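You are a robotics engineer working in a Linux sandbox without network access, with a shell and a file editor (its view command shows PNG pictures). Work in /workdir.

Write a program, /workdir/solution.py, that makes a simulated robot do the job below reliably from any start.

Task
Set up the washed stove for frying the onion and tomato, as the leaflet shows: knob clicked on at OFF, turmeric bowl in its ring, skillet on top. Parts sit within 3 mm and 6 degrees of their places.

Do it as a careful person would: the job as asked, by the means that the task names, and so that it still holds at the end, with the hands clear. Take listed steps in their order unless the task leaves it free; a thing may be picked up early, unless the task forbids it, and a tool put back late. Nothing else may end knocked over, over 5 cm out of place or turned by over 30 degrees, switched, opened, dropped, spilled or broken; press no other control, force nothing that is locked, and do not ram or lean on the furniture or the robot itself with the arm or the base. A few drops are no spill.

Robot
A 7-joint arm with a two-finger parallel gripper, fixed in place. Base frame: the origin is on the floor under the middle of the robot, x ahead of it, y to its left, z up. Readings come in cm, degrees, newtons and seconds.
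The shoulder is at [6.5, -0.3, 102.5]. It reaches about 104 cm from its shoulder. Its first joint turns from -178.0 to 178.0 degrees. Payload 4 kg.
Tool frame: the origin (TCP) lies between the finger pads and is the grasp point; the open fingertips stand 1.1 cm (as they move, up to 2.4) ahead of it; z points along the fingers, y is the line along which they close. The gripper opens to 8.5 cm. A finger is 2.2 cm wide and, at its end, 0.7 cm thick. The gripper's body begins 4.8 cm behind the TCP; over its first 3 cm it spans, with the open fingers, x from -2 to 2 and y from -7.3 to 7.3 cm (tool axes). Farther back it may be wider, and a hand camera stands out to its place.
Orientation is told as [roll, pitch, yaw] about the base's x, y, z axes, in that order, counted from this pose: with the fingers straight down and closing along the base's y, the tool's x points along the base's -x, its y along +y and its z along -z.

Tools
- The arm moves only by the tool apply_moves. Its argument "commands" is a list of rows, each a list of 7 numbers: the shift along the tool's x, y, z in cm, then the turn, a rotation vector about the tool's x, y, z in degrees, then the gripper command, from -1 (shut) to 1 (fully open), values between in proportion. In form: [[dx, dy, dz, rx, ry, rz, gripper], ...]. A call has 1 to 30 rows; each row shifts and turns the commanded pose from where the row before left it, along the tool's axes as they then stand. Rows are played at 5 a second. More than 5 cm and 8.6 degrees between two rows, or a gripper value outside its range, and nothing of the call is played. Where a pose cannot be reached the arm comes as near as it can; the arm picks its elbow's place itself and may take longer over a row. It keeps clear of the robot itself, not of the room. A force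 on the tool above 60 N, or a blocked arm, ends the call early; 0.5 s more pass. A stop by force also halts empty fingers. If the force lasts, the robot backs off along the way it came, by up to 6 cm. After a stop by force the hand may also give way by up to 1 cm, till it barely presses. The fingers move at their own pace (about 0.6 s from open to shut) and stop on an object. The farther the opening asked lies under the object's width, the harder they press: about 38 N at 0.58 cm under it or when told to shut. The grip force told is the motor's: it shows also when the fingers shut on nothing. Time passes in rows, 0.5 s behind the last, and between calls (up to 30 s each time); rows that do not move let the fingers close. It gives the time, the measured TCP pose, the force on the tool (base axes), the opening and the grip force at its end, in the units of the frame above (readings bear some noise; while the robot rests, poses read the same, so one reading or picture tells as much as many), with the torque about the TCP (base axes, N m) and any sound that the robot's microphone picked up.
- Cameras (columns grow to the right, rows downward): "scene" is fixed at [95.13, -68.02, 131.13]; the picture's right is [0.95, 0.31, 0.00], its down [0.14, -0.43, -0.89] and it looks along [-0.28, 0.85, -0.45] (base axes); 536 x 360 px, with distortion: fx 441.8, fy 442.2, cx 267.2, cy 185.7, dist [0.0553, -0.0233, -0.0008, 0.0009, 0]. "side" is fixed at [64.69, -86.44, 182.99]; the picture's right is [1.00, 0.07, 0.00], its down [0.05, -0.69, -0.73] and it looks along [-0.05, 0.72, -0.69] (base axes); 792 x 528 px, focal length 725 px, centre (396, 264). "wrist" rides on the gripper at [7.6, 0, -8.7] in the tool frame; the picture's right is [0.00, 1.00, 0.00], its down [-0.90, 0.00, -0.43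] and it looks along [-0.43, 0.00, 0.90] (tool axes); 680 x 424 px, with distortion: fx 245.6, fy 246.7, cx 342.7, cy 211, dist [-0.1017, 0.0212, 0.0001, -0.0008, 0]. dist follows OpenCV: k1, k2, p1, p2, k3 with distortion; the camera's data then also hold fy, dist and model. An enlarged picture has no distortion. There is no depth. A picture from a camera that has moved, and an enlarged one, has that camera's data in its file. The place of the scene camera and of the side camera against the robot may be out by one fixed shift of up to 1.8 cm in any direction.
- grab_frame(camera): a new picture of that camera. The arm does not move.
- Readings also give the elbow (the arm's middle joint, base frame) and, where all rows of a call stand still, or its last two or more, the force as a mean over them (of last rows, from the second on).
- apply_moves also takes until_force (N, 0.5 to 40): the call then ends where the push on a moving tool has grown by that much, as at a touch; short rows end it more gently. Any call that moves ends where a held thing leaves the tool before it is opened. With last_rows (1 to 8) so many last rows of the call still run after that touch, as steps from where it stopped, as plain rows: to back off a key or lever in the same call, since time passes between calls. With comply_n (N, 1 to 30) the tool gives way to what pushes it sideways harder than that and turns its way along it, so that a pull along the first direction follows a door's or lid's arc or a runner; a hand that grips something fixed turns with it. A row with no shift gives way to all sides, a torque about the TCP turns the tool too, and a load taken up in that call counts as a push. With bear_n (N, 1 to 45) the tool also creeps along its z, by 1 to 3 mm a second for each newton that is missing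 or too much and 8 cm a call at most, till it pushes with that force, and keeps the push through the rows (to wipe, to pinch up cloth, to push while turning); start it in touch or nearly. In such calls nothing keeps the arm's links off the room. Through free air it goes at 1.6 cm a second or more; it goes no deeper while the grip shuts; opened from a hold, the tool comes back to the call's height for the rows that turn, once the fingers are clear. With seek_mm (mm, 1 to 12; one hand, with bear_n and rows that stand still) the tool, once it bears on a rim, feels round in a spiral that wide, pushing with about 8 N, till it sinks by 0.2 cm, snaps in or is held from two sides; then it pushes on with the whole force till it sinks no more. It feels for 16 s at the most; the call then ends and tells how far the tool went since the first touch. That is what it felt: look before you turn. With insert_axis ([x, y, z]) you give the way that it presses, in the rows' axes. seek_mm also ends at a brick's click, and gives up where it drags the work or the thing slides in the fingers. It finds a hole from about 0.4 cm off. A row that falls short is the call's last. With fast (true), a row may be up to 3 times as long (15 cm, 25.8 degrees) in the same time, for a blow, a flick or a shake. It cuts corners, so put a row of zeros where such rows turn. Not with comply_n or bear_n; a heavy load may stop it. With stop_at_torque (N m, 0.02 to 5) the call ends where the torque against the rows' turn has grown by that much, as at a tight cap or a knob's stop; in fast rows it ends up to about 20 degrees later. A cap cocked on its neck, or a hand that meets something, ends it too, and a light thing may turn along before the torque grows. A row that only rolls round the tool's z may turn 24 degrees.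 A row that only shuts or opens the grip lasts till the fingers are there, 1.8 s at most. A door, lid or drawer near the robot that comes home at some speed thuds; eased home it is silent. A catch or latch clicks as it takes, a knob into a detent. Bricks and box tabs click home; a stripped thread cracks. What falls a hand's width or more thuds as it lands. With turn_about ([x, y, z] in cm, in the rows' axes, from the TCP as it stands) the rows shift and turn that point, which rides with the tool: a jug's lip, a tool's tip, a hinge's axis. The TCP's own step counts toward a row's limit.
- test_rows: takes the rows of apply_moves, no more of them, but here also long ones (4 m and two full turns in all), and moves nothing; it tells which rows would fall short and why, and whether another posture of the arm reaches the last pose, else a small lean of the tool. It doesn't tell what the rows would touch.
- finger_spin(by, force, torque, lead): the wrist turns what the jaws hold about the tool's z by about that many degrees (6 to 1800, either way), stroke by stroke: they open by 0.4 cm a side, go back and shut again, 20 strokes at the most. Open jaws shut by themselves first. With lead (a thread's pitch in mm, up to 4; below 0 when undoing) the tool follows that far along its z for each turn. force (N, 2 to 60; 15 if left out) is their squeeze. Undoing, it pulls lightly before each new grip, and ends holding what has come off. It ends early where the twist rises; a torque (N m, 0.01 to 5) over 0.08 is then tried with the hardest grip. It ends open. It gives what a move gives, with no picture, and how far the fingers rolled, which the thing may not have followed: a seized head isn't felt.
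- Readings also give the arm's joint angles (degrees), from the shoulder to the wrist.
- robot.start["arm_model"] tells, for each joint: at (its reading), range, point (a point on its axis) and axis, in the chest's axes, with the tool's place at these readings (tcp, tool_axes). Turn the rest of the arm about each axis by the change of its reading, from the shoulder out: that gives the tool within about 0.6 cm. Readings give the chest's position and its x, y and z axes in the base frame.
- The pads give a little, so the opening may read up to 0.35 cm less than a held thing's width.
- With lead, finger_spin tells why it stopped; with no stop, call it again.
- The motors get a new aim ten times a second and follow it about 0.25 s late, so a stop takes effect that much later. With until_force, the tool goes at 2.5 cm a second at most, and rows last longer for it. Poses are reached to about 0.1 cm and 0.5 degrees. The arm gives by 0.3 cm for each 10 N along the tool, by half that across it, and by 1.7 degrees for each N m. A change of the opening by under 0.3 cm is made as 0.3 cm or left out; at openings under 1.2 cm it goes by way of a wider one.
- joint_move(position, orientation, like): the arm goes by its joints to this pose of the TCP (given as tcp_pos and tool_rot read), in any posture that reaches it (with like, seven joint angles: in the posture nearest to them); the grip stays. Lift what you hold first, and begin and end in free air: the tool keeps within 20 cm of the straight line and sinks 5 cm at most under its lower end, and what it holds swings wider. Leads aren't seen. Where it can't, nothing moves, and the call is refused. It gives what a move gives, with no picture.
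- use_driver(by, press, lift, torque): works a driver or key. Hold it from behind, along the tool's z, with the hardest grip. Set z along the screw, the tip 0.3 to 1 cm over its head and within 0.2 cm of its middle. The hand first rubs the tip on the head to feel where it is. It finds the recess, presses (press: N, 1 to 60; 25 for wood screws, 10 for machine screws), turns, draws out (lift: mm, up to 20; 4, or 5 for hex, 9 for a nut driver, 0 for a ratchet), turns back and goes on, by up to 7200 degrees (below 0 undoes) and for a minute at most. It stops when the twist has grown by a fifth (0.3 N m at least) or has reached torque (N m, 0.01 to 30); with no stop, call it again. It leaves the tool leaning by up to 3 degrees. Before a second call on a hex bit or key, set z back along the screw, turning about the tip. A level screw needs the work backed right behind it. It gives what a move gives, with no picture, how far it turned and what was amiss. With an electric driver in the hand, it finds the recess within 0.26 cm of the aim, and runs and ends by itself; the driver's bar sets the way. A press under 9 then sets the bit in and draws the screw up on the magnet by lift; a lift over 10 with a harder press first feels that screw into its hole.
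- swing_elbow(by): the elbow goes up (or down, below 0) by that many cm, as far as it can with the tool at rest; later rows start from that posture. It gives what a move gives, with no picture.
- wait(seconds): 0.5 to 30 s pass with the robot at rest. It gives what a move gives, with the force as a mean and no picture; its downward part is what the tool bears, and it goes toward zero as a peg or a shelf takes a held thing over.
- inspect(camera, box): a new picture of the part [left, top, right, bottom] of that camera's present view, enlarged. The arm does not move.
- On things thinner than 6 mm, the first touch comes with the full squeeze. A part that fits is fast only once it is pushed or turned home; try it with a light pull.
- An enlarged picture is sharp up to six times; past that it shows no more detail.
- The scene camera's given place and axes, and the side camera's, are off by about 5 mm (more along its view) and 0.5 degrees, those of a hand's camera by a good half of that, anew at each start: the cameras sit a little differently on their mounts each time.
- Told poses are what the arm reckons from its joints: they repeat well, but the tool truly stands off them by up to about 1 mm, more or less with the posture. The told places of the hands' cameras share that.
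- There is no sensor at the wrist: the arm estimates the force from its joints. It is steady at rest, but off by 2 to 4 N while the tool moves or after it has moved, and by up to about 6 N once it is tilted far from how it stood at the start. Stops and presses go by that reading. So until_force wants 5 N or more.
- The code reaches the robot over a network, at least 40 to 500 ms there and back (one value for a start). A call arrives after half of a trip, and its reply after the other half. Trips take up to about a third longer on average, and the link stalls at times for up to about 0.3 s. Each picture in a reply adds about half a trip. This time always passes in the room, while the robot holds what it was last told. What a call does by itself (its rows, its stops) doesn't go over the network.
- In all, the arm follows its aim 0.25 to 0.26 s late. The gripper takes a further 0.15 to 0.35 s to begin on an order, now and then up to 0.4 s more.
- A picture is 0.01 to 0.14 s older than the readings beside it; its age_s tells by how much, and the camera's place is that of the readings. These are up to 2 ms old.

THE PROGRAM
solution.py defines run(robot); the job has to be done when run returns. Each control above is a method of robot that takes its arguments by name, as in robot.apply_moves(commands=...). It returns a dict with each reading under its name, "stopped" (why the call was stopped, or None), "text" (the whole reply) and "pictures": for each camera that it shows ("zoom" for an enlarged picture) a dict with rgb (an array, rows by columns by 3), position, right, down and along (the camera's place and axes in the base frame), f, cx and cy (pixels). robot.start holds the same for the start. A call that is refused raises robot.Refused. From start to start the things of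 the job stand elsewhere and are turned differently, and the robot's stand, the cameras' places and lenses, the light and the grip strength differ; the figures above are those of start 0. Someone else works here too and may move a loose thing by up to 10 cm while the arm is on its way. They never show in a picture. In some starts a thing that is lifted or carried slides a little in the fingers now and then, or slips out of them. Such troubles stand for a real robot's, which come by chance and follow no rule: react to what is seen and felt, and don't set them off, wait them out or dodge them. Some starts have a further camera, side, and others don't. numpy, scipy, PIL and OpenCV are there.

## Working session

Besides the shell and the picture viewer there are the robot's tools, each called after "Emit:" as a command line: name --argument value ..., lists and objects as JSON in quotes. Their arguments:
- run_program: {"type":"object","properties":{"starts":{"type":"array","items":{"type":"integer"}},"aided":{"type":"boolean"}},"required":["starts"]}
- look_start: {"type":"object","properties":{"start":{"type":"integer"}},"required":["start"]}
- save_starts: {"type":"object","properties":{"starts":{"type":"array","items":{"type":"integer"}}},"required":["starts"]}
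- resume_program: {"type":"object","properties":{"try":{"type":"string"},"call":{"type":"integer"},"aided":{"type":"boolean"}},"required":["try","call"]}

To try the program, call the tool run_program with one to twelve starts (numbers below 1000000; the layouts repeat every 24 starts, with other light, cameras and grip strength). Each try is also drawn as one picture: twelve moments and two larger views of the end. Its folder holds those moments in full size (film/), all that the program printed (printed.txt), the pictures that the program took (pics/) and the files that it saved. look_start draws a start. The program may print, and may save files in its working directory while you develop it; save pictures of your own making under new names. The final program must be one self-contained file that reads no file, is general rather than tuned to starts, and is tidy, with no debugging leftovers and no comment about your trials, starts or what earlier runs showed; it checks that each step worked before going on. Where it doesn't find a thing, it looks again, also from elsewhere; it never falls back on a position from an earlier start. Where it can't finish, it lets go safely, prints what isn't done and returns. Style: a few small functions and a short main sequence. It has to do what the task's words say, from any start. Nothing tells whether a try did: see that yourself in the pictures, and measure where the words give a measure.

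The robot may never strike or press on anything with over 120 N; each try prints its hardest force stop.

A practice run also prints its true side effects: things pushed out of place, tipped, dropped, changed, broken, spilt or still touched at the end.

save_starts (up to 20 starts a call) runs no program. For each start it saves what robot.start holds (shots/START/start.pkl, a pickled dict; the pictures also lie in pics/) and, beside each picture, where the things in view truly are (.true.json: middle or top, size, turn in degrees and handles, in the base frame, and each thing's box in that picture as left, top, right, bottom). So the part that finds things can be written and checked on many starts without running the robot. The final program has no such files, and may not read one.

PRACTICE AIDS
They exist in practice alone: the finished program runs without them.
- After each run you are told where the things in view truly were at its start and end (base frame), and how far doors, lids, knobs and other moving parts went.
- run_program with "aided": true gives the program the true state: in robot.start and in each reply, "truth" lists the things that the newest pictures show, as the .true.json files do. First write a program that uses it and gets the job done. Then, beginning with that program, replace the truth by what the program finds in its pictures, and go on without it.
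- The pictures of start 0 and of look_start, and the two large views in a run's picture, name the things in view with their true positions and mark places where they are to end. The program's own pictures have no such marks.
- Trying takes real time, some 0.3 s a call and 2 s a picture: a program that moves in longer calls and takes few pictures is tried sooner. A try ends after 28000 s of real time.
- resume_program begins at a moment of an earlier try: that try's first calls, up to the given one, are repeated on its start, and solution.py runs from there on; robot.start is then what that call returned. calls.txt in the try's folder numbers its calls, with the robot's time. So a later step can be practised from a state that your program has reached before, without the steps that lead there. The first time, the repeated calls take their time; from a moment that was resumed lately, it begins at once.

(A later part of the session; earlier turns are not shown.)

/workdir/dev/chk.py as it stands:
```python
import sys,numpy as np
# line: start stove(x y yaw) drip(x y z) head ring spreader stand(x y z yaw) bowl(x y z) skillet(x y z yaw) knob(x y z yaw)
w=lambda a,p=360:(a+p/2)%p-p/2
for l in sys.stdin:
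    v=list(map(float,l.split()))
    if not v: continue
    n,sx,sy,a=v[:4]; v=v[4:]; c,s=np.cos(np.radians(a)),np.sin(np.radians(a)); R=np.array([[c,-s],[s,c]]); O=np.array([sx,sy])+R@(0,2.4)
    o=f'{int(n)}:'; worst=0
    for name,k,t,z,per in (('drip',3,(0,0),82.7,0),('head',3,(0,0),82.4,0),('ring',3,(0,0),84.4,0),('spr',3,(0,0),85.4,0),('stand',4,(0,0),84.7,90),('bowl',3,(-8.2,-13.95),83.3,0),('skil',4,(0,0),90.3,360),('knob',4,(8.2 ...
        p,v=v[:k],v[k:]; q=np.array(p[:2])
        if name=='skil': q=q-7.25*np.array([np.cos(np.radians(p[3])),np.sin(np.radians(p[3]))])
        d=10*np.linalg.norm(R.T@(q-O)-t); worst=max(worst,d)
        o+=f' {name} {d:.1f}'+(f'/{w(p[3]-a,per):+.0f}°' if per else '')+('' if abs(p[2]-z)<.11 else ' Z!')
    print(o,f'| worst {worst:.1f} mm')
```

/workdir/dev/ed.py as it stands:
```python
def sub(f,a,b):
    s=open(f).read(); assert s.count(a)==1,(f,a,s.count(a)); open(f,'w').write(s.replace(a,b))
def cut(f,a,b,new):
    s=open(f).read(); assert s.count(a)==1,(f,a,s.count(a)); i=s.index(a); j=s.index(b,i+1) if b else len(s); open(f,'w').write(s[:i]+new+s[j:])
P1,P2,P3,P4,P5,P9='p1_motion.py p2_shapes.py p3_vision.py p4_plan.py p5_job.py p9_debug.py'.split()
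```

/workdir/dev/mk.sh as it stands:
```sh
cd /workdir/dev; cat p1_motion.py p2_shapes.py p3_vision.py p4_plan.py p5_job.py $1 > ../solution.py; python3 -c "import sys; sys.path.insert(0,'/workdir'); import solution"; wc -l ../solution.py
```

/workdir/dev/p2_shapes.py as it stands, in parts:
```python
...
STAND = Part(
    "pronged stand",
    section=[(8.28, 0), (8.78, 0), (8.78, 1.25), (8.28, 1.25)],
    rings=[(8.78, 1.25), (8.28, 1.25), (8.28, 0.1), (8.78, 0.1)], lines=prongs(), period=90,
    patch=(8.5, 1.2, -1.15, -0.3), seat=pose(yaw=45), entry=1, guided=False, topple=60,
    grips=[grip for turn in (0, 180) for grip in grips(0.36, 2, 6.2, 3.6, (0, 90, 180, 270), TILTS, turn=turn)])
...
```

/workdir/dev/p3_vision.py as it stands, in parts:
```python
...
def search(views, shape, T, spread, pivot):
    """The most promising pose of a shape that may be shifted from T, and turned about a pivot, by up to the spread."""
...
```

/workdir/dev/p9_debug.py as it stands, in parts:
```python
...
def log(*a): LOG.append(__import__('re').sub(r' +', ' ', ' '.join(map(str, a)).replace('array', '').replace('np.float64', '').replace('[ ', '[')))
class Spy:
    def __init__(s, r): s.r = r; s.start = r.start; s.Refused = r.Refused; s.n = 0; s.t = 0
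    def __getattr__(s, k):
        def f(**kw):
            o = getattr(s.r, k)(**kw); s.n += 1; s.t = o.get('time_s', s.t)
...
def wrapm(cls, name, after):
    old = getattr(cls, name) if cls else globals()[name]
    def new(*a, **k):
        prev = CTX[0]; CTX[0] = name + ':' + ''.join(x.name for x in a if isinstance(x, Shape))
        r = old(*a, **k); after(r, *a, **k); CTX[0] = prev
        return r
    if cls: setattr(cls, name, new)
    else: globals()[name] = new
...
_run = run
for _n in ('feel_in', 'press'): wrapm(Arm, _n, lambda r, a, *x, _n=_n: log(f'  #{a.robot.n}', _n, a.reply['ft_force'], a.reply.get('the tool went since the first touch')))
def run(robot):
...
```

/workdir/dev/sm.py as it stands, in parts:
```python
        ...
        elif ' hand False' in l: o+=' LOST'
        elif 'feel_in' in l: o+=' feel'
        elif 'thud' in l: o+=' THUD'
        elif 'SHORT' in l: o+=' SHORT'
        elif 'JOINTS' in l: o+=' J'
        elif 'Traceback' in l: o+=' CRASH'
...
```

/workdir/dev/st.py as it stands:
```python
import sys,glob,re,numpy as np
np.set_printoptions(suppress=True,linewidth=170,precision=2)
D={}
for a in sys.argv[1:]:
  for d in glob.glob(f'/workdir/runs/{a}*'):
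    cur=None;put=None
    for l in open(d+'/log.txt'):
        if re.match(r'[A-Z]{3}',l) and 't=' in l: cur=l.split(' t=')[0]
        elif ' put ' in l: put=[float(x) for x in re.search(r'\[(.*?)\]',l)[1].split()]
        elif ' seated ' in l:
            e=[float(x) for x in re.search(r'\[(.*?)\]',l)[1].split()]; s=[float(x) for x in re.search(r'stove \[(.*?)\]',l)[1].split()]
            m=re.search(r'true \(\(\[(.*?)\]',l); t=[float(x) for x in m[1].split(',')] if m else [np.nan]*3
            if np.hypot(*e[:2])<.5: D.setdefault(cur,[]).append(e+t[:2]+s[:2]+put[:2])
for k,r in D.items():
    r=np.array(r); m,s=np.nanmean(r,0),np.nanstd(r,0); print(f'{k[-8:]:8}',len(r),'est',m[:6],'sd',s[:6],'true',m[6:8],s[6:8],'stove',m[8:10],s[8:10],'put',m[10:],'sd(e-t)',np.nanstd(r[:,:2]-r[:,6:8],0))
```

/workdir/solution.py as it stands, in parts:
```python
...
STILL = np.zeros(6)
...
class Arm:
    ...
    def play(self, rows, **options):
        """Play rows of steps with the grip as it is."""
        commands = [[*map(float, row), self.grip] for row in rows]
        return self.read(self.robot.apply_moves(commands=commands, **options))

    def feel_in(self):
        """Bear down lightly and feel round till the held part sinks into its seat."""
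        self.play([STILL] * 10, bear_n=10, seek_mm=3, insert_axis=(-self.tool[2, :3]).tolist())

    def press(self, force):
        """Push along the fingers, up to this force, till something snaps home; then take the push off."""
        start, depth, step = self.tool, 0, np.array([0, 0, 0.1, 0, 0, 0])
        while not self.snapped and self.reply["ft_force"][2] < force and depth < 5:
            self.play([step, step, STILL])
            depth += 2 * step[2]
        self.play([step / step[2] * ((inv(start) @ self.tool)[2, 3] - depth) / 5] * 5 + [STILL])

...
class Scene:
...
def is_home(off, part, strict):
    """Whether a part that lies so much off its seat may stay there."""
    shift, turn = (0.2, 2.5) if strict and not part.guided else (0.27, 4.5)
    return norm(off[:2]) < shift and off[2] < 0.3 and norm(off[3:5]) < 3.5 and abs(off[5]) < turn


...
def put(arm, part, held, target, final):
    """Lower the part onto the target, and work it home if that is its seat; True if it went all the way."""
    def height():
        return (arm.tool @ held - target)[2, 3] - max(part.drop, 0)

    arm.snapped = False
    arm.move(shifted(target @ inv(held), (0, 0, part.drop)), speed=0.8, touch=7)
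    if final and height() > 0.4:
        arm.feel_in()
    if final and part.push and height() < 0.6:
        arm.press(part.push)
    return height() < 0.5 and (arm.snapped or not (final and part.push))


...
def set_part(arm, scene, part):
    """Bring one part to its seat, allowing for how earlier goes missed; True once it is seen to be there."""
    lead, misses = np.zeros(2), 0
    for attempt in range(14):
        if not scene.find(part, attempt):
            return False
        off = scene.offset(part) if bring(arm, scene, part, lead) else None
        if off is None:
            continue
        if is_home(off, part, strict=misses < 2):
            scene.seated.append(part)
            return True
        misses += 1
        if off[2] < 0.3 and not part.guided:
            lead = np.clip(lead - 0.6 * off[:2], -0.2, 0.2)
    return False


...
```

```bash
cd /workdir/dev; head -42 ../runs/027_start102/log.txt | cut -c1-170; python3 st.py 024 026 027; cat > rel.py <<'EOF'
import sys,glob,re,numpy as np
np.set_printoptions(suppress=True,linewidth=170,precision=2)
for a in sys.argv[1:]:
  for d in sorted(glob.glob(f'/workdir/runs/{a}*')):
    cur=None;E={};T={}
    for l in open(d+'/log.txt'):
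        if re.match(r'[A-Z]{3}',l) and 't=' in l: cur=l.split(' t=')[0]
        elif ' seated ' in l:
            E[cur]=np.array([float(x) for x in re.search(r'\[(.*?)\]',l)[1].split()])[:2]
            m=re.search(r'true \(\(\[(.*?)\]',l); T[cur]=np.array([float(x) for x in m[1].split(',')][:2]) if m else np.zeros(2)*np.nan
    if 'SKILLET' in E:
        s=np.array([[1,-1],[1,1]])/2**.5@E['PRONGED STAND']; st=np.array([[1,-1],[1,1]])/2**.5@T['PRONGED STAND']
        print(d[-12:],'stand',s,st,'skil',E['SKILLET'],T['SKILLET'],'rel %.2f %.2f'%(np.hypot(*(s-E['SKILLET'])),np.hypot(*(st-T['SKILLET']))))
EOF
python3 rel.py 026 027
```

```text
stove True mount [0.12 0.04 1.04 -0.23 -0.09 -0.57]
 #21 survey v11 ['skil', 'ring', 'bowl']
 #28 survey v17 ['stan', 'ring', 'head', 'knob', 'spre']
 #32 survey v20 ['ring', 'bowl']
DRIP RING t=59 final=True twist 4>15 tilt 32
 #38 shut 0.28
 #38 pick True v21 q=0.85/1 gap 0.28 vs plan [0.02 0.01 0.08 0.01 -0.02 0.13]
 #40 carry True gap 0.28 
 #41 see_stove v22 ['0.42'] [0.03 -0.01 0.04 0.04 0.02 -0.15] 
 #42 hand ('v23 q=0.84/1', ([0.15, 0.08, 0.13, 1.24, -0.03, -0. ]), '')
 #46 hand ('v24 q=0.84/1', ([0.01, -0.01, -0.01, 0.04, 0. , -0. ]), '')
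 #48 put True [-0.02 0.01 0.39 0.31 -0.2 -0.01] F [0.0, -1.1, 1.6]
 #53 see_stove v25 ['0.74'] [0.08 -0. 0.05 -0.19 0.04 0.06] 
 #54 seated True v26 q=0.93/1 [-0.12 -0.04 0.05 -0.2 0.01 0. ] stove [0.08 -0. 0.05] | true False
 #57 survey v28 ['ring', 'head', 'spre']
BURNER HEAD t=108 final=True twist 5>-6 tilt 0
 #64 shut 5.56
 #64 pick True v29 q=0.95/1 gap 5.56 vs plan [0.04 -0.04 -0.03 -0.12 0.42 -0.2 ]
 #66 carry True gap 5.56 
 #67 see_stove v30 ['0.76'] [0.14 -0.03 0.08 -0. 0.18 -0.03] 
 #68 hand ('v31 q=0.89/1', ([-0.01, -0.22, 0.03, -0.18, 0.36, -7.77]), '')
 #72 hand ('v32 q=0.89/1', ([-0.03, 0.02, -0.02, 0.06, -0.02, -0. ]), '')
 #76 row 11: touch F=[-0.6, -1.5, 1.6] 
 #78 feel_in [-3.2, -1.9, 8.1] [0.09, -0.88, -0.04]
 #78 put True [0.86 -0.36 0.09 -0.1 0.19 0.82] F [-3.2, -1.9, 8.1]
 #84 see_stove v33 ['0.28', '0.75'] [0.7 -0.55 0. -0. 0. -1.53] MOVED
 #85 seated True v34 q=0.95/1 [-0.03 0.03 0.08 0.13 0.14 0. ] stove [0. 0. 0.] | true False
 #89 survey v36 ['stan', 'ring', 'spre']
FLAME RING t=176 final=True twist 6>-7 tilt 0
 #94 shut 5.80
 #94 pick True v37 q=0.95/1 gap 5.80 vs plan [-0.07 -0.04 -0.01 -0.16 0.02 -0.1 ]
 #96 carry True gap 5.80 
 #97 see_stove v38 ['0.79'] [-0.01 0.01 0.05 0. 0.17 -0.02] 
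 #98 hand ('v39 q=0.94/1', ([-0.02, -0.16, 0.01, -0.07, 0.04, 0. ]), '')
 #102 hand ('v40 q=0.91/1', ([0.02, -0.01, 0.02, 0.07, 0.08, 0. ]), '')
 #106 put True [-0.02 0.03 0.1 0.01 0.05 -0.08] F [-1.2, -1.7, 4.0]
 #112 see_stove v41 ['0.80'] [-0. 0.02 0.03 -0.12 0.14 -0.08] 
 #113 seated True v42 q=0.95/1 [-0.08 0.02 0.03 0.26 0.03 0. ] stove [-0. 0.02 0.03] | true False
 #116 survey v44 ['stan', 'spre']
FLAME SPREADER t=224 final=True twist 0>-7 tilt 0
 #121 shut 2.96
 #121 pick True v45 q=0.95/1 gap 2.96 vs plan [0. 0.03 -0.07 -0.05 0.1 -0. ]
RIP RING 37 est [-0.01 -0.    0.09 -0.08  0.08  0.  ] sd [0.06 0.06 0.05 0.21 0.26 0.  ] true [ 0.02 -0.  ] [0.07 0.07] stove [-0.01 -0.02] [0.1  0.02] put [-0.  0.] sd(e-t) [0.04 0.03]
NER HEAD 36 est [-0.   -0.    0.05  0.22  0.05  0.  ] sd [0.04 0.03 0.02 0.1  0.06 0.  ] true [ 0.   -0.01] [0.05 0.05] stove [-0.01 -0.01] [0.09 0.03] put [ 0.01 -0.  ] sd(e-t) [0.05 0.04]
AME RING 35 est [-0.   -0.01  0.05  0.22  0.04  0.  ] sd [0.08 0.05 0.02 0.05 0.05 0.  ] true [0.01 0.01] [0.08 0.07] stove [-0.01 -0.01] [0.08 0.03] put [0.01 0.01] sd(e-t) [0.04 0.05]
SPREADER 36 est [ 0.01 -0.02  0.04 -0.07  0.01  0.  ] sd [0.1  0.07 0.02 0.03 0.02 0.  ] true [0.01 0.04] [0.11 0.08] stove [-0.02 -0.01] [0.08 0.03] put [-0.02 -0.  ] sd(e-t) [0.04 0.04]
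ED STAND 35 est [-0.01  0.03  0.09  0.18  0.02 -0.2 ] sd [0.08 0.08 0.04 0.14 0.14 0.66] true [0.02 0.01] [0.11 0.08] stove [-0.01 -0.02] [0.1  0.03] put [0.   0.01] sd(e-t) [0.05 0.04]
GAS KNOB 34 est [ 0.05 -0.08  0.04 -0.01  0.01 -0.13] sd [0.01 0.04 0.04 0.1  0.08 0.69] true [-0.02 -0.01] [0.05 0.06] stove [-0.02  0.04] [0.05 0.04] put [0.03 0.02] sd(e-t) [0.05 0.08]
RIC BOWL 35 est [-0.03 -0.01  0.07 -0.03  0.02  0.  ] sd [0.05 0.09 0.06 0.09 0.08 0.  ] true [-0.03  0.07] [0.07 0.13] stove [0.03 0.01] [0.04 0.07] put [ 0.01 -0.01] sd(e-t) [0.04 0.06]
SKILLET  43 est [ 0.03  0.02  0.13  0.05 -0.21 -0.25] sd [0.11 0.12 0.05 0.04 0.67 0.56] true [0.02 0.05] [0.1  0.13] stove [-0.02 -0.02] [0.09 0.04] put [0.01 0.01] sd(e-t) [0.06 0.06]
/026_start16 stand [-0.07  0.03] [-0.14  0.  ] skil [0.02 0.07] [-0.04  0.13] rel 0.10 0.16
/026_start32 stand [-0.    0.04] [0.04 0.14] skil [-0.02 -0.11] [0. 0.] rel 0.15 0.15
/026_start34 stand [-0.01  0.06] [-0.07  0.07] skil [-0.01  0.02] [-0.04  0.  ] rel 0.04 0.08
/026_start35 stand [-0.01  0.03] [0. 0.] skil [-0.05 -0.13] [-0.04 -0.15] rel 0.16 0.16
/026_start36 stand [-0.11 -0.02] [-0.03 -0.07] skil [0.03 0.01] [ 0.08 -0.05] rel 0.14 0.11
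/026_start38 stand [-0.1 -0. ] [ 0.01 -0.04] skil [-0.18 -0.06] [-0.1  -0.17] rel 0.10 0.17
/026_start39 stand [ 0.04 -0.13] [ 0.07 -0.07] skil [-0.12 -0.01] [-0.11  0.07] rel 0.20 0.23
/026_start41 stand [ 0.06 -0.01] [ 0.04 -0.  ] skil [0.04 0.07] [0.01 0.16] rel 0.08 0.16
/026_start42 stand [ 0.05 -0.06] [0.11 0.01] skil [0.02 0.08] [0.05 0.16] rel 0.15 0.16
/026_start43 stand [-0.04 -0.06] [-0.08 -0.06] skil [0.06 0.07] [0.03 0.11] rel 0.16 0.20
/026_start44 stand [-0.04  0.14] [-0.04  0.14] skil [ 0.15 -0.02] [0.14 0.05] rel 0.25 0.20
027_start100 stand [ 0.06 -0.09] [nan nan] skil [ 0.05 -0.06] [nan nan] rel 0.03 nan
027_start101 stand [-0.18 -0.03] [nan nan] skil [ 0.02 -0.12] [nan nan] rel 0.22 nan
027_start102 stand [-0.09 -0.04] [nan nan] skil [-0.17  0.02] [nan nan] rel 0.10 nan
027_start103 stand [0.   0.11] [nan nan] skil [0.04 0.18] [nan nan] rel 0.08 nan
027_start104 stand [-0.09 -0.08] [nan nan] skil [-0.04  0.01] [nan nan] rel 0.10 nan
027_start105 stand [-0.11  0.02] [nan nan] skil [-0.07  0.08] [nan nan] rel 0.07 nan
027_start106 stand [-0.12  0.08] [nan nan] skil [0.13 0.1 ] [nan nan] rel 0.25 nan
027_start107 stand [-0.16  0.02] [nan nan] skil [ 0.03 -0.06] [nan nan] rel 0.21 nan
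027_start108 stand [0.08 0.15] [nan nan] skil [0.08 0.06] [nan nan] rel 0.09 nan
027_start109 stand [ 0.02 -0.08] [nan nan] skil [ 0.   -0.01] [nan nan] rel 0.07 nan
027_start110 stand [0.08 0.02] [nan nan] skil [0.   0.18] [nan nan] rel 0.18 nan
027_start111 stand [-0.11  0.06] [nan nan] skil [-0.02 -0.05] [nan nan] rel 0.14 nan
```

```bash
cd /workdir/dev; sed -n '74,82p' ../runs/027_start102/calls.txt | cut -c1-260; grep -h -B2 -A1 "feel_in" ../runs/02[467]*/log.txt | grep -E "feel_in|put|touch" | cut -c1-130 | head -70
```

```text
74 143.3 s apply_moves
75 144.3 s apply_moves
76 147.3 s apply_moves
77 148.5 s wait
78 162.0 s apply_moves
79 163.7 s apply_moves
80 165.8 s apply_moves
81 167.0 s wait
82 168.4 s apply_moves
 #196 row 11: touch F=[0.9, 0.4, -0.6] 
 #198 feel_in [2.0, 1.2, 0.8] [-0.07, -0.09, -1.93]
 #198 put True [-0. 0.05 0.05 -0.49 0.23 0.16] F [2.0, 1.2, 0.8]
 #80 row 8: touch F=[0.6, 0.8, 0.8] 
 #82 feel_in [-0.8, -0.3, 1.3] [-0.08, 0.02, -1.9]
 #82 put True [-0.09 0.09 0.06 0.11 -0.41 0.03] F [-0.8, -0.3, 1.3]
 #76 row 10: touch F=[-0.3, 0.8, 0.7] 
 #78 feel_in [-11.0, -4.3, 9.0] [-0.03, 0.04, -0.05]
 #78 put True [-0.1 0.12 0.04 -0. 0.31 5.47] F [-11.0, -4.3, 9.0]
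 #78 row 10: touch F=[0.6, 1.7, -0.6] 
 #80 feel_in [0.6, -0.3, 2.5] [-0.11, -0.03, -1.91]
 #80 put True [0.04 -0.08 0.04 0.21 0.22 0.07] F [0.6, -0.3, 2.5]
 #214 row 8: touch F=[0.5, -1.2, 0.6] 
 #216 feel_in [1.5, -0.1, 1.3] [-0.15, -0.09, 0.03]
 #110 row 11: touch F=[-0.4, -0.9, 0.7] 
 #112 feel_in [-0.5, -0.6, -0.1] [-0.13, 0.07, -2.02]
 #112 put True [-0.16 0.1 -0.02 0.12 -0.39 0.17] F [-0.5, -0.6, -0.1]
 #82 row 10: touch F=[-2.4, -0.8, 0.0] 
 #84 feel_in [-2.5, -0.2, 1.9] [-0.09, -0.06, -2.0]
 #84 put True [-0.07 -0.04 0.01 -0. 0.2 0.04] F [-2.5, -0.2, 1.9]
 #85 row 11: touch F=[-2.9, -0.9, -0.5] 
 #87 feel_in [-2.6, -0.2, -0.5] [-0.01, 0.02, -1.86]
 #87 put True [-0.01 0.03 0.05 0.24 0.08 -0.16] F [-2.6, -0.2, -0.5]
 #199 row 8: touch F=[-1.5, -0.3, 0.9] 
 #201 feel_in [-0.7, 0.2, 3.0] [-0.2, -0.16, -0.93]
 #78 row 11: touch F=[-1.2, 0.3, -1.1] 
 #80 feel_in [-1.3, 0.5, 1.9] [-0.14, -0.03, -1.98]
 #80 put True [-0.04 -0.05 0.06 0.09 -0.12 -0.05] F [-1.3, 0.5, 1.9]
 #190 row 12: touch F=[-1.2, 0.5, -0.8] 
 #192 feel_in [-2.9, 1.0, 0.2] [-0.01, -0.03, -0.69]
 #74 row 11: touch F=[-0.5, 0.1, 0.0] 
 #76 feel_in [-4.7, 6.7, 9.0] [-0.13, -0.13, -0.07]
 #76 put True [-0.11 -0.06 0.06 0.56 -0.31 5.33] F [-4.7, 6.7, 9.0]
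 #163 row 9: touch F=[-2.0, -0.8, 3.7] 
 #165 feel_in [-0.3, 0.7, 1.2] [-0.2, -0.22, -0.36]
 #165 put True [-0.08 0.31 0.05 -1.32 -0.67 0.94] F [-0.3, 0.7, 1.2]
 #191 row 8: touch F=[-0.1, 0.6, 1.2] 
 #193 feel_in [0.9, 1.3, 1.2] [-0.42, -0.21, -0.6]
 #193 put True [-0.2 -0.38 0.07 0.24 -0.06 0.3 ] F [0.9, 1.3, 1.2]
 #219 row 9: touch F=[-0.9, 0.5, 1.9] 
 #221 feel_in [0.1, 0.1, 2.2] [-0.53, -0.07, -0.62]
 #221 put True [-0.36 -0.34 0.05 -0.19 -0.26 -0.12] F [0.1, 0.1, 2.2]
 #74 row 11: touch F=[-2.1, -0.4, -0.5] 
 #76 feel_in [1.8, 0.5, 0.9] [-0.13, -0.04, 0.0]
 #76 put True [-0.03 0. 0.05 0.24 -1.16 -0.4 ] F [1.8, 0.5, 0.9]
 #76 row 11: touch F=[-0.6, -1.5, 1.6] 
 #78 feel_in [-3.2, -1.9, 8.1] [0.09, -0.88, -0.04]
 #78 put True [0.86 -0.36 0.09 -0.1 0.19 0.82] F [-3.2, -1.9, 8.1]
 #79 row 10: touch F=[-0.3, 0.9, 0.1] 
 #81 feel_in [0.9, 0.4, 1.2] [-0.17, 0.03, -2.02]
 #81 put True [-0.15 0.03 0.05 -0.19 -0.37 -0.04] F [0.9, 0.4, 1.2]
 #132 row 8: touch F=[0.8, -1.9, 0.8] 
 #134 feel_in [0.8, -7.4, 9.8] [-0.11, 0.1, -0.08]
 #134 put True [-0.13 0.04 0.34 0.01 -0.53 -0.48] F [0.8, -7.4, 9.8]
 #80 row 11: touch F=[-0.8, -1.1, -1.7] 
 #82 feel_in [-0.4, -0.3, -0.4] [-0.03, -0.08, -1.9]
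 #82 put True [0.05 -0.02 -0.02 1.19 -0.73 0.02] F [-0.4, -0.3, -0.4]
 #88 row 10: touch F=[0.2, 0.7, 1.3] 
 #90 feel_in [0.7, 1.4, 1.5] [-0.11, 0.03, -1.96]
 #90 put True [-0.16 -0.03 0.04 0.04 -0.26 0.07] F [0.7, 1.4, 1.5]
 #83 row 11: touch F=[1.1, -0.1, -0.5] 
 #85 feel_in [0.9, 0.5, -0.2] [-0.1, -0.01, -1.97]
 #85 put True [-0.06 -0.07 -0.01 0.1 -0.07 0.36] F [0.9, 0.5, -0.2]
 #199 row 6: touch F=[1.2, -0.9, 0.5] 
 #201 feel_in [1.6, -1.4, 0.6] [0.29, 0.13, -0.57]
 #201 put False [0.24 0.26 0.72 -1.44 -1.05 1. ] F [1.6, -1.4, 0.6]
 #208 row 8: touch F=[1.0, 0.8, 0.6] 
 #210 feel_in [-0.9, 0.9, 1.0] [0.35, -0.07, -0.58]
 #210 put False [0.25 0.18 0.73 0.21 0.17 -2.15] F [-0.9, 0.9, 1.0]
 #219 row 6: touch F=[0.8, -0.7, -0.3] 
```

```bash
cd /workdir/dev; cp ../solution.py sol_027.py; cat > e102.py <<'EOF'
from ed import *
cut(P1,'    def feel_in(self):','    def press(self, force):','''    def bear_down(self, **options):
        self.play([STILL] * 8, bear_n=10, insert_axis=(-self.tool[2, :3]).tolist(), **options)

''')
sub(P5,'''    if final and height() > 0.4:
        arm.feel_in()
''','''    if final and height() > 0.4:
        arm.bear_down()
    if final and height() > 0.4:
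        arm.bear_down(seek_mm=3)
''')
sub(P5,'''        if is_home(off, part, strict=misses < 2):''','''        if is_home(off, part, strict=misses < 3):''')
sub(P5,'''        misses += 1
        if off[2] < 0.3 and not part.guided:
            lead = np.clip(lead - 0.6 * off[:2], -0.2, 0.2)
''','''        if misses and off[2] < 0.3 and not part.guided:
            lead = np.clip(lead - 0.6 * off[:2], -0.2, 0.2)
        misses += 1
''')
sub(P9,"for _n in ('feel_in', 'press'): wrapm(Arm, _n, lambda r, a, *x, _n=_n: log(f'  #{a.robot.n}', _n, a.reply['ft_force'], a.reply.get('the tool went since the first touch')))",
 "for _n in ('bear_down', 'press'): wrapm(Arm, _n, lambda r, a, *x, _n=_n, **k: log(f'  #{a.robot.n}', 'feel_in' if k else _n, a.reply['ft_force'], a.tool[:3, 3], a.reply.get('the tool went since the first touch')))")
sub('sm.py',"        elif 'feel_in' in l: o+=' feel'\n","        elif 'feel_in' in l: o+=' feel'\n        elif 'bear_down' in l: o+=' bear'\n        elif 'MOVED' in l: o+=' MOVED'\n")
EOF
python3 e102.py; sh mk.sh p9_debug.py
```

```text
1375 ../solution.py
```

Emit:
run_program --starts '[112,113,114,115,116,117,118,119,120,121,122,123]'

```text
start 112: the program ran to its end; ended at 487 s after 281 calls; force stops 0; side effects: none; picture: runs/028_start112/film.png
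truly, at the start (base frame, cm): single-burner stove middle [61.6, 31.6, 78.6], turned -45.0 degrees; drip ring middle [88.8, -10.2, 74.7], turned 138.0 degrees; burner head middle [45.1, 41.8, 75.8], turned -124.0 degrees; flame ring middle [27.2, 41.1, 74.7], turned 134.0 degrees; flame spreader middle [35.4, 48.7, 74.8], turned 157.0 degrees; pronged stand middle [50.5, 63.2, 76.7], turned -124.0 degrees; turmeric bowl middle [71.5, 11.3, 75.3], turned 58.0 degrees; onion skillet middle [95.3, 16.5, 76.8], turned -39.0 degrees; gas knob middle [28.6, 53.6, 75.3], turned -105.0 degrees
truly, at the end (base frame, cm): single-burner stove middle [61.6, 31.6, 78.6], turned -45.0 degrees; drip ring middle [63.4, 33.2, 82.7], turned 135.0 degrees; burner head middle [63.3, 33.3, 82.4], turned 162.0 degrees; flame ring middle [63.3, 33.2, 84.4], turned 102.0 degrees; flame spreader middle [63.4, 33.3, 85.4], turned 128.0 degrees; pronged stand middle [63.3, 33.3, 84.7], turned -135.0 degrees; turmeric bowl middle [47.6, 29.3, 83.3], turned 88.0 degrees; onion skillet middle [68.3, 28.1, 90.3], turned -45.0 degrees; gas knob middle [59.0, 17.4, 83.5], turned -46.0 degrees
The stove is set up.

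start 113: the program ran to its end; ended at 540 s after 268 calls; force stops 0; side effects: none; picture: runs/028_start113/film.png
truly, at the start (base frame, cm): single-burner stove middle [59.5, 24.1, 78.6], turned -44.0 degrees; drip ring middle [79.1, -12.0, 74.7], turned 136.0 degrees; burner head middle [27.4, 32.8, 75.8], turned 62.0 degrees; flame ring middle [36.0, 37.0, 74.7], turned -148.0 degrees; flame spreader middle [28.2, 49.6, 74.8], turned -72.0 degrees; pronged stand middle [47.6, 48.7, 76.7], turned -124.0 degrees; turmeric bowl middle [67.3, 3.4, 75.3], turned 176.0 degrees; onion skillet middle [91.9, 2.2, 76.8], turned -45.0 degrees; gas knob middle [34.3, 60.8, 75.3], turned -24.0 degrees
truly, at the end (base frame, cm): single-burner stove middle [59.5, 24.1, 78.6], turned -44.0 degrees; drip ring middle [61.2, 25.8, 82.7], turned -163.0 degrees; burner head middle [61.2, 25.8, 82.4], turned 33.0 degrees; flame ring middle [61.3, 25.9, 84.4], turned -163.0 degrees; flame spreader middle [61.3, 25.9, 85.4], turned -93.0 degrees; pronged stand middle [61.3, 25.7, 84.7], turned 136.0 degrees; turmeric bowl middle [45.7, 21.5, 83.3], turned -134.0 degrees; onion skillet middle [66.5, 20.9, 90.3], turned -44.0 degrees; gas knob middle [57.2, 9.9, 83.5], turned -44.0 degrees
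The stove is set up.

start 114: the program ran to its end; ended at 1636 s after 700 calls; force stops 0; side effects: sv bowl on the floor; picture: runs/028_start114/film.png
truly, at the start (base frame, cm): single-burner stove middle [55.1, 37.3, 78.6], turned -39.0 degrees; drip ring middle [75.3, -0.4, 74.7], turned -5.0 degrees; burner head middle [30.4, 41.6, 75.8], turned -133.0 degrees; flame ring middle [21.5, 52.0, 74.7], turned -121.0 degrees; flame spreader middle [41.3, 78.4, 74.8], turned 166.0 degrees; pronged stand middle [40.3, 59.8, 76.7], turned -45.0 degrees; turmeric bowl middle [62.8, 17.0, 75.3], turned 46.0 degrees; onion skillet middle [89.3, 19.3, 76.8], turned -38.0 degrees; gas knob middle [24.7, 63.6, 75.3], turned -78.0 degrees
truly, at the end (base frame, cm): single-burner stove middle [55.1, 37.3, 78.6], turned -39.0 degrees; drip ring middle [56.6, 39.1, 82.7], turned 17.0 degrees; burner head middle [56.6, 39.2, 82.4], turned 134.0 degrees; flame ring middle [56.6, 39.2, 84.4], turned -162.0 degrees; flame spreader middle [56.6, 39.2, 85.4], turned -134.0 degrees; pronged stand middle [56.7, 39.2, 84.7], turned -129.0 degrees; turmeric bowl middle [37.6, -17.3, 1.3], turned -135.0 degrees; onion skillet middle [89.3, 19.3, 76.8], turned -38.0 degrees; gas knob middle [53.9, 22.9, 83.5], turned -38.0 degrees
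Not in place: turmeric bowl, skillet

start 115: the program ran to its end; ended at 488 s after 298 calls; force stops 0; side effects: none; picture: runs/028_start115/film.png
truly, at the start (base frame, cm): single-burner stove middle [62.7, 22.5, 78.6], turned -42.0 degrees; drip ring middle [86.5, -13.4, 74.7], turned -131.0 degrees; burner head middle [42.8, 30.1, 75.8], turned -69.0 degrees; flame ring middle [33.9, 35.5, 74.7], turned 161.0 degrees; flame spreader middle [32.3, 63.1, 74.8], turned -137.0 degrees; pronged stand middle [52.0, 49.6, 76.7], turned -59.0 degrees; turmeric bowl middle [74.8, -2.8, 75.3], turned 120.0 degrees; onion skillet middle [95.9, 6.9, 76.8], turned -44.0 degrees; gas knob middle [28.8, 50.8, 75.3], turned -106.0 degrees
truly, at the end (base frame, cm): single-burner stove middle [62.7, 22.5, 78.6], turned -42.0 degrees; drip ring middle [64.3, 24.3, 82.7], turned -143.0 degrees; burner head middle [64.3, 24.4, 82.4], turned -52.0 degrees; flame ring middle [64.4, 24.5, 84.4], turned 128.0 degrees; flame spreader middle [64.4, 24.5, 85.4], turned 168.0 degrees; pronged stand middle [64.3, 24.2, 84.7], turned -133.0 degrees; turmeric bowl middle [48.9, 19.6, 83.3], turned 138.0 degrees; onion skillet middle [69.6, 19.3, 90.3], turned -42.0 degrees; gas knob middle [60.8, 8.2, 83.5], turned -42.0 degrees
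The stove is set up.

start 116: the program ran to its end; ended at 420 s after 270 calls; force stops 0; side effects: none; picture: runs/028_start116/film.png
truly, at the start (base frame, cm): single-burner stove middle [57.9, 36.1, 78.6], turned -46.0 degrees; drip ring middle [78.2, 1.2, 74.7], turned 35.0 degrees; burner head middle [35.2, 44.6, 75.8], turned -13.0 degrees; flame ring middle [22.8, 53.9, 74.7], turned -89.0 degrees; flame spreader middle [44.6, 47.9, 74.8], turned 161.0 degrees; pronged stand middle [47.5, 64.9, 76.7], turned 50.0 degrees; turmeric bowl middle [63.0, 13.3, 75.3], turned -108.0 degrees; onion skillet middle [93.4, 17.0, 76.8], turned -40.0 degrees; gas knob middle [29.7, 63.9, 75.3], turned -128.0 degrees
truly, at the end (base frame, cm): single-burner stove middle [57.9, 36.1, 78.6], turned -46.0 degrees; drip ring middle [59.5, 37.8, 82.7], turned 66.0 degrees; burner head middle [59.6, 37.9, 82.4], turned -44.0 degrees; flame ring middle [59.6, 37.9, 84.4], turned -138.0 degrees; flame spreader middle [59.6, 37.8, 85.4], turned 56.0 degrees; pronged stand middle [59.5, 37.9, 84.7], turned -46.0 degrees; turmeric bowl middle [43.8, 33.9, 83.3], turned -51.0 degrees; onion skillet middle [64.5, 32.5, 90.3], turned -46.0 degrees; gas knob middle [55.1, 22.0, 83.5], turned -47.0 degrees
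The stove is set up.

start 117: the program ran to its end; ended at 527 s after 271 calls; force stops 0; side effects: none; picture: runs/028_start117/film.png
truly, at the start (base frame, cm): single-burner stove middle [58.3, 31.6, 78.6], turned -45.0 degrees; drip ring middle [73.3, -6.0, 74.7], turned -157.0 degrees; burner head middle [34.2, 33.7, 75.8], turned -42.0 degrees; flame ring middle [25.5, 39.9, 74.7], turned -176.0 degrees; flame spreader middle [22.7, 53.8, 74.8], turned -21.0 degrees; pronged stand middle [43.5, 55.8, 76.7], turned 106.0 degrees; turmeric bowl middle [60.8, 5.7, 75.3], turned -63.0 degrees; onion skillet middle [90.8, 10.7, 76.8], turned -40.0 degrees; gas knob middle [20.1, 62.0, 75.3], turned 87.0 degrees
truly, at the end (base frame, cm): single-burner stove middle [58.3, 31.6, 78.6], turned -45.0 degrees; drip ring middle [59.9, 33.4, 82.7], turned -129.0 degrees; burner head middle [60.0, 33.4, 82.4], turned -19.0 degrees; flame ring middle [60.0, 33.5, 84.4], turned 157.0 degrees; flame spreader middle [60.0, 33.5, 85.4], turned -72.0 degrees; pronged stand middle [60.0, 33.2, 84.7], turned 45.0 degrees; turmeric bowl middle [44.2, 29.3, 83.3], turned 1.0 degrees; onion skillet middle [64.9, 28.2, 90.3], turned -46.0 degrees; gas knob middle [55.6, 17.4, 83.5], turned -46.0 degrees
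The stove is set up.

start 118: the program ran to its end; ended at 775 s after 375 calls; force stops 0; side effects: none; picture: runs/028_start118/film.png
truly, at the start (base frame, cm): single-burner stove middle [57.2, 44.8, 78.6], turned -43.0 degrees; drip ring middle [76.3, -0.1, 74.7], turned 53.0 degrees; burner head middle [26.8, 44.0, 75.8], turned -105.0 degrees; flame ring middle [19.0, 54.1, 74.7], turned -169.0 degrees; flame spreader middle [24.3, 61.5, 74.8], turned 101.0 degrees; pronged stand middle [42.5, 68.1, 76.7], turned -50.0 degrees; turmeric bowl middle [66.4, 16.0, 75.3], turned -162.0 degrees; onion skillet middle [86.1, 24.1, 76.8], turned -33.0 degrees; gas knob middle [17.2, 69.5, 75.3], turned 144.0 degrees
truly, at the end (base frame, cm): single-burner stove middle [57.2, 44.8, 78.6], turned -43.0 degrees; drip ring middle [58.8, 46.6, 82.7], turned 98.0 degrees; burner head middle [58.8, 46.6, 82.4], turned -118.0 degrees; flame ring middle [58.8, 46.6, 84.4], turned 164.0 degrees; flame spreader middle [58.8, 46.6, 85.4], turned -143.0 degrees; pronged stand middle [58.9, 46.7, 84.7], turned -133.0 degrees; turmeric bowl middle [43.3, 41.9, 83.3], turned -129.0 degrees; onion skillet middle [63.9, 41.6, 90.3], turned -44.0 degrees; gas knob middle [55.1, 30.5, 83.5], turned -44.0 degrees
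The stove is set up.

start 119: the program ran to its end; ended at 480 s after 309 calls; force stops 0; side effects: none; picture: runs/028_start119/film.png
truly, at the start (base frame, cm): single-burner stove middle [65.5, 23.1, 78.6], turned -45.0 degrees; drip ring middle [85.4, -18.3, 74.7], turned -42.0 degrees; burner head middle [39.3, 26.9, 75.8], turned -160.0 degrees; flame ring middle [31.6, 35.6, 74.7], turned 67.0 degrees; flame spreader middle [45.4, 14.7, 74.8], turned -54.0 degrees; pronged stand middle [51.4, 46.9, 76.7], turned -137.0 degrees; turmeric bowl middle [72.6, 2.4, 75.3], turned -64.0 degrees; onion skillet middle [97.3, 5.0, 76.8], turned -38.0 degrees; gas knob middle [25.4, 43.5, 75.3], turned 21.0 degrees
truly, at the end (base frame, cm): single-burner stove middle [65.5, 23.1, 78.6], turned -45.0 degrees; drip ring middle [67.1, 24.8, 82.7], turned -55.0 degrees; burner head middle [67.1, 24.8, 82.4], turned 170.0 degrees; flame ring middle [67.1, 24.9, 84.4], turned 25.0 degrees; flame spreader middle [67.1, 24.9, 85.4], turned -85.0 degrees; pronged stand middle [67.0, 24.8, 84.7], turned 135.0 degrees; turmeric bowl middle [51.3, 20.7, 83.3], turned -7.0 degrees; onion skillet middle [72.1, 19.6, 90.3], turned -45.0 degrees; gas knob middle [62.9, 8.9, 83.5], turned -45.0 degrees
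The stove is set up.

start 120: the program ran to its end; ended at 571 s after 328 calls; force stops 0; side effects: none; picture: runs/028_start120/film.png
truly, at the start (base frame, cm): single-burner stove middle [58.4, 30.1, 78.6], turned -45.0 degrees; drip ring middle [78.0, -7.7, 74.7], turned 110.0 degrees; burner head middle [34.3, 33.0, 75.8], turned 22.0 degrees; flame ring middle [27.6, 41.9, 74.7], turned -4.0 degrees; flame spreader middle [16.0, 48.5, 74.8], turned 78.0 degrees; pronged stand middle [41.4, 53.6, 76.7], turned -40.0 degrees; turmeric bowl middle [65.7, 7.2, 75.3], turned 99.0 degrees; onion skillet middle [91.4, 12.4, 76.8], turned -38.0 degrees; gas knob middle [33.1, 68.0, 75.3], turned 82.0 degrees
truly, at the end (base frame, cm): single-burner stove middle [58.4, 30.1, 78.6], turned -45.0 degrees; drip ring middle [60.1, 31.9, 82.7], turned 130.0 degrees; burner head middle [60.1, 31.8, 82.4], turned 53.0 degrees; flame ring middle [60.1, 31.9, 84.4], turned -34.0 degrees; flame spreader middle [60.0, 32.0, 85.4], turned 42.0 degrees; pronged stand middle [60.1, 31.9, 84.7], turned -133.0 degrees; turmeric bowl middle [44.4, 27.8, 83.3], turned 129.0 degrees; onion skillet middle [65.2, 26.8, 90.3], turned -45.0 degrees; gas knob middle [55.8, 15.9, 83.5], turned -46.0 degrees
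The stove is set up.

start 121: the program ran to its end; ended at 578 s after 301 calls; force stops 0; side effects: none; picture: runs/028_start121/film.png
truly, at the start (base frame, cm): single-burner stove middle [68.0, 33.2, 78.6], turned -45.0 degrees; drip ring middle [88.2, -6.0, 74.7], turned 42.0 degrees; burner head middle [44.1, 39.0, 75.8], turned 75.0 degrees; flame ring middle [36.2, 52.6, 74.7], turned 38.0 degrees; flame spreader middle [34.7, 42.6, 74.8], turned -127.0 degrees; pronged stand middle [52.4, 58.0, 76.7], turned -54.0 degrees; turmeric bowl middle [77.3, 10.3, 75.3], turned -61.0 degrees; onion skillet middle [101.7, 13.5, 76.8], turned -30.0 degrees; gas knob middle [24.7, 63.4, 75.3], turned 132.0 degrees
truly, at the end (base frame, cm): single-burner stove middle [68.0, 33.2, 78.6], turned -45.0 degrees; drip ring middle [69.8, 35.0, 82.7], turned 87.0 degrees; burner head middle [69.7, 35.0, 82.4], turned 61.0 degrees; flame ring middle [69.7, 35.0, 84.4], turned 9.0 degrees; flame spreader middle [69.8, 35.0, 85.4], turned -160.0 degrees; pronged stand middle [69.7, 35.0, 84.7], turned -136.0 degrees; turmeric bowl middle [54.2, 30.8, 83.3], turned -24.0 degrees; onion skillet middle [74.8, 29.9, 90.3], turned -45.0 degrees; gas knob middle [65.5, 19.0, 83.5], turned -44.0 degrees
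The stove is set up.

start 122: the program ran to its end; ended at 958 s after 476 calls; force stops 0; side effects: none; picture: runs/028_start122/film.png
truly, at the start (base frame, cm): single-burner stove middle [54.7, 45.4, 78.6], turned -44.0 degrees; drip ring middle [72.3, 8.6, 74.7], turned -43.0 degrees; burner head middle [27.7, 39.9, 75.8], turned -179.0 degrees; flame ring middle [21.6, 53.9, 74.7], turned 132.0 degrees; flame spreader middle [13.9, 60.8, 74.8], turned 25.0 degrees; pronged stand middle [37.2, 66.8, 76.7], turned -147.0 degrees; turmeric bowl middle [63.3, 19.3, 75.3], turned 16.0 degrees; onion skillet middle [86.0, 22.9, 76.8], turned -47.0 degrees; gas knob middle [16.9, 70.8, 75.3], turned 0.0 degrees
truly, at the end (base frame, cm): single-burner stove middle [54.7, 45.4, 78.6], turned -44.0 degrees; drip ring middle [56.5, 47.1, 82.7], turned -14.0 degrees; burner head middle [56.4, 47.1, 82.4], turned 166.0 degrees; flame ring middle [56.5, 47.1, 84.4], turned -82.0 degrees; flame spreader middle [56.5, 47.1, 85.4], turned -20.0 degrees; pronged stand middle [56.5, 47.2, 84.7], turned 135.0 degrees; turmeric bowl middle [40.9, 43.0, 83.3], turned 49.0 degrees; onion skillet middle [61.7, 42.1, 90.3], turned -45.0 degrees; gas knob middle [52.3, 31.1, 83.5], turned -44.0 degrees
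The stove is set up.

start 123: the program ran to its end; ended at 420 s after 265 calls; force stops 0; side effects: none; picture: runs/028_start123/film.png
truly, at the start (base frame, cm): single-burner stove middle [62.6, 41.7, 78.6], turned -44.0 degrees; drip ring middle [78.5, 3.4, 74.7], turned 137.0 degrees; burner head middle [40.6, 51.9, 75.8], turned -108.0 degrees; flame ring middle [30.2, 47.7, 74.7], turned 14.0 degrees; flame spreader middle [36.5, 38.9, 74.8], turned 111.0 degrees; pronged stand middle [46.2, 74.3, 76.7], turned 93.0 degrees; turmeric bowl middle [68.5, 13.4, 75.3], turned 62.0 degrees; onion skillet middle [90.2, 20.3, 76.8], turned -49.0 degrees; gas knob middle [28.5, 67.6, 75.3], turned -28.0 degrees
truly, at the end (base frame, cm): single-burner stove middle [62.6, 41.7, 78.6], turned -44.0 degrees; drip ring middle [64.2, 43.5, 82.7], turned 168.0 degrees; burner head middle [64.2, 43.5, 82.4], turned -137.0 degrees; flame ring middle [64.3, 43.5, 84.4], turned -14.0 degrees; flame spreader middle [64.3, 43.5, 85.4], turned 97.0 degrees; pronged stand middle [64.3, 43.5, 84.7], turned 46.0 degrees; turmeric bowl middle [48.6, 39.1, 83.3], turned 93.0 degrees; onion skillet middle [69.4, 38.2, 90.3], turned -44.0 degrees; gas knob middle [60.2, 27.4, 83.5], turned -45.0 degrees
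The stove is set up.
```

```bash
cd /workdir/dev; python3 chk.py <<'EOF'
112 61.6 31.6 -45 63.4 33.2 82.7 63.3 33.3 82.4 63.3 33.2 84.4 63.4 33.3 85.4 63.3 33.3 84.7 -135 47.6 29.3 83.3 68.3 28.1 90.3 -45 59.0 17.4 83.5 -46
113 59.5 24.1 -44 61.2 25.8 82.7 61.2 25.8 82.4 61.3 25.9 84.4 61.3 25.9 85.4 61.3 25.7 84.7 136 45.7 21.5 83.3 66.5 20.9 90.3 -44 57.2 9.9 83.5 -44
115 62.7 22.5 -42 64.3 24.3 82.7 64.3 24.4 82.4 64.4 24.5 84.4 64.4 24.5 85.4 64.3 24.2 84.7 -133 48.9 19.6 83.3 69.6 19.3 90.3 -42 60.8 8.2 83.5 -42
116 57.9 36.1 -46 59.5 37.8 82.7 59.6 37.9 82.4 59.6 37.9 84.4 59.6 37.8 85.4 59.5 37.9 84.7 -46 43.8 33.9 83.3 64.5 32.5 90.3 -46 55.1 22.0 83.5 -47
117 58.3 31.6 -45 59.9 33.4 82.7 60.0 33.4 82.4 60.0 33.5 84.4 60.0 33.5 85.4 60.0 33.2 84.7 45 44.2 29.3 83.3 64.9 28.2 90.3 -46 55.6 17.4 83.5 -46
118 57.2 44.8 -43 58.8 46.6 82.7 58.8 46.6 82.4 58.8 46.6 84.4 58.8 46.6 85.4 58.9 46.7 84.7 -133 43.3 41.9 83.3 63.9 41.6 90.3 -44 55.1 30.5 83.5 -44
119 65.5 23.1 -45 67.1 24.8 82.7 67.1 24.8 82.4 67.1 24.9 84.4 67.1 24.9 85.4 67.0 24.8 84.7 135 51.3 20.7 83.3 72.1 19.6 90.3 -45 62.9 8.9 83.5 -45
120 58.4 30.1 -45 60.1 31.9 82.7 60.1 31.8 82.4 60.1 31.9 84.4 60.0 32.0 85.4 60.1 31.9 84.7 -133 44.4 27.8 83.3 65.2 26.8 90.3 -45 55.8 15.9 83.5 -46
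121 68.0 33.2 -45 69.8 35.0 82.7 69.7 35.0 82.4 69.7 35.0 84.4 69.8 35.0 85.4 69.7 35.0 84.7 -136 54.2 30.8 83.3 74.8 29.9 90.3 -45 65.5 19.0 83.5 -44
122 54.7 45.4 -44 56.5 47.1 82.7 56.4 47.1 82.4 56.5 47.1 84.4 56.5 47.1 85.4 56.5 47.2 84.7 135 40.9 43.0 83.3 61.7 42.1 90.3 -45 52.3 31.1 83.5 -44
123 62.6 41.7 -44 64.2 43.5 82.7 64.2 43.5 82.4 64.3 43.5 84.4 64.3 43.5 85.4 64.3 43.5 84.7 46 48.6 39.1 83.3 69.4 38.2 90.3 -44 60.2 27.4 83.5 -45
EOF
python3 sm.py 028; sed -n '/^TURM/,$p' ../runs/028_start114/log.txt | cut -c1-170 | head -20
```

```text
112: drip 1.4 head 0.0 ring 1.0 spr 1.0 stand 0.0/+0° bowl 0.8 skil 1.4/+0° knob 0.2/-1° | worst 1.4 mm
113: drip 0.4 head 0.4 ring 1.5 spr 1.5 stand 1.8/+0° bowl 1.2 skil 1.6/+0° knob 0.9/+0° | worst 1.8 mm
115: drip 0.2 head 1.2 ring 2.4 spr 2.4 stand 0.8/-1° bowl 2.0 skil 1.6/+0° knob 0.4/+0° | worst 2.4 mm
116: drip 1.3 head 1.4 ring 1.4 spr 0.4 stand 1.8/+0° bowl 1.2 skil 1.7/+0° knob 0.9/-1° | worst 1.8 mm
117: drip 1.4 head 1.0 ring 2.0 spr 2.0 stand 1.0/+0° bowl 1.5 skil 1.8/-1° knob 0.8/-1° | worst 2.0 mm
118: drip 0.6 head 0.6 ring 0.6 spr 0.6 stand 1.6/+0° bowl 0.5 skil 1.7/-1° knob 0.2/-1° | worst 1.7 mm
119: drip 1.0 head 1.0 ring 1.4 spr 1.4 stand 2.0/+0° bowl 2.4 skil 2.3/+0° knob 0.2/+0° | worst 2.4 mm
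120: drip 1.0 head 0.0 ring 1.0 spr 2.2 stand 1.0/+2° bowl 0.8 skil 1.3/+0° knob 0.2/-1° | worst 2.2 mm
121: drip 1.5 head 1.0 ring 1.0 spr 1.5 stand 1.0/-1° bowl 1.7 skil 1.3/+0° knob 1.2/+1° | worst 1.7 mm
122: drip 1.4 head 0.4 ring 1.4 spr 1.4 stand 1.5/-1° bowl 2.4 skil 2.3/-1° knob 0.5/+0° | worst 2.4 mm
123: drip 1.0 head 1.0 ring 0.8 spr 0.8 stand 0.8/+0° bowl 0.8 skil 2.1/+0° knob 0.5/-1° | worst 2.1 mm
028_start112: True mount [-0.02 -0.09 -0.1 -0.34 0.02 0.72] |dring 16 |head bear feel 3 |fring 10 |spre 7 |stan 3 |knob 4 |bowl 9 |skil 14 || calls 281 time 486.7
028_start113: True mount [-0.34 -0.13 0.22 -0.25 -0.2 0.28] |dring 9 |head 5 |fring 12 |spre PICKFAIL |spre 12 |stan 15 |knob 8 |bowl 6 |skil 13 || calls 268 time 540.0
028_start114: True mount [0.08 -0.12 -0.25 -0.3 -0.15 0.18] |dring 6 |head PICKFAIL |head 4 |fring 3 |spre~ |spre 3 |stan 17 |knob 4 |bowl THUD CARRYFAIL#247 J || calls 700 time 1635.9
028_start115:  JTrue mount [0.06 -0.05 -0.2 0.24 -0.06 -0.67] |dring 10 |head 4 |fring CARRYFAIL#97 |fring 12 |spre 15 |stan 12 |knob bear feel 9 |bowl 2 |skil 13 || calls 298 time 487.6
028_start116: True mount [-0.15 -0.06 0.2 -0.03 -0.04 -0.3 ] |dring 10 |head 5 |fring 8 |spre 8 |stan 15 |knob 7 |bowl 9 |skil 12 || calls 270 time 419.6
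028_start117: True mount [-0.04 -0.06 0.16 0.25 -0.13 -0.36] |dring 9 |head 4 |fring 11 |spre 12 |stan 17 |knob 8 |bowl 10 |skil 15 || calls 271 time 526.4
028_start118: True mount [0.21 0.17 -0.37 0.02 0.07 -0.28] |dring 10 |head bear feel 4 |fring 10 |spre CARRYFAIL#123 |spre~ |spre~ J |spre 6 |stan 18 |knob~ |knob bear 8 |bowl 7 |skil 17 || calls 375 time 774.8
028_start119: True mount [-0.25 0.06 -0.05 -0.2 -0.05 -0.51] |dring PICKFAIL |dring 9 |head 4 |fring 10 |spre 8 |stan 16 |knob 6 |bowl NOT 20 |bowl 20 |skil 12 || calls 309 time 480.1
028_start120: True mount [-0.01 -0.05 -0.4 -0.21 -0.03 -0.29] |dring CARRYFAIL#41 |dring 8 |head bear feel 5 |fring 10 |spre 11 |stan CARRYFAIL#175 |stan 9 |knob~ CARRYFAIL#218 |knob 13 |bowl 8 |skil 9 || calls 328 time 571.3
028_start121: True mount [0.29 -0.03 0.57 0.24 -0.07 -0.49] |dring 9 |head 5 |fring 4 |spre 10 |stan 11 |knob~ |knob bear 8 |bowl PICKFAIL |bowl 5 |skil 10 || calls 301 time 577.3
028_start122: True mount [0.05 0.52 -0.16 0.34 -0.46 0.04] |dring 6 |head bear feel 4 |fring THUD CARRYFAIL#101 |fring~ CARRYFAIL#138 |fring~ CARRYFAIL#161 |fring~ CARRYFAIL#187 |fring~ |fring~ |fring 4 |spre 6 |stan 20 |knob~ |knob 6 |bowl 14 |skil 13 || calls 476 time 957.9
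028_start123:  JTrue mount [-0.14 -0.06 0.01 -0.25 -0.34 -0.05] |dring 10 |head 6 |fring 15 |spre 14 |stan 9 |knob 5 |bowl 6 |skil 12 || calls 265 time 420.3
TURMERIC BOWL t=466 final=True twist -47>7 tilt 0
 #245 shut 5.68
 #245 pick True v79 q=1.00/1 gap 5.68 vs plan [-0.06 0.04 0.02 0.26 -0.25 -0.3 ]
 #246 row 13: the held thing left the tool F=[-1.7, -0.5, -0.3] 
 #247 F=[-0.5, 0.0, 0.3] thud, thud
 #247 carry False gap 0.00 [15.18 -13.37 1.27]
 #252 survey v80 ['skil']
 rummage v83 q=0.20 lean 4 None
 rummage v88 q=0.18 lean 20 None
 rummage v91 q=0.27 lean 24 None
 rummage v94 q=0.14 lean 24 None
 found False False
 #292 survey v95 []
 #294 survey v96 []
 #296 survey v97 []
 #298 survey v98 ['skil']
 #300 survey v99 []
 #302 survey v100 ['skil']
 #304 survey v101 []
 #307 survey v103 []
```

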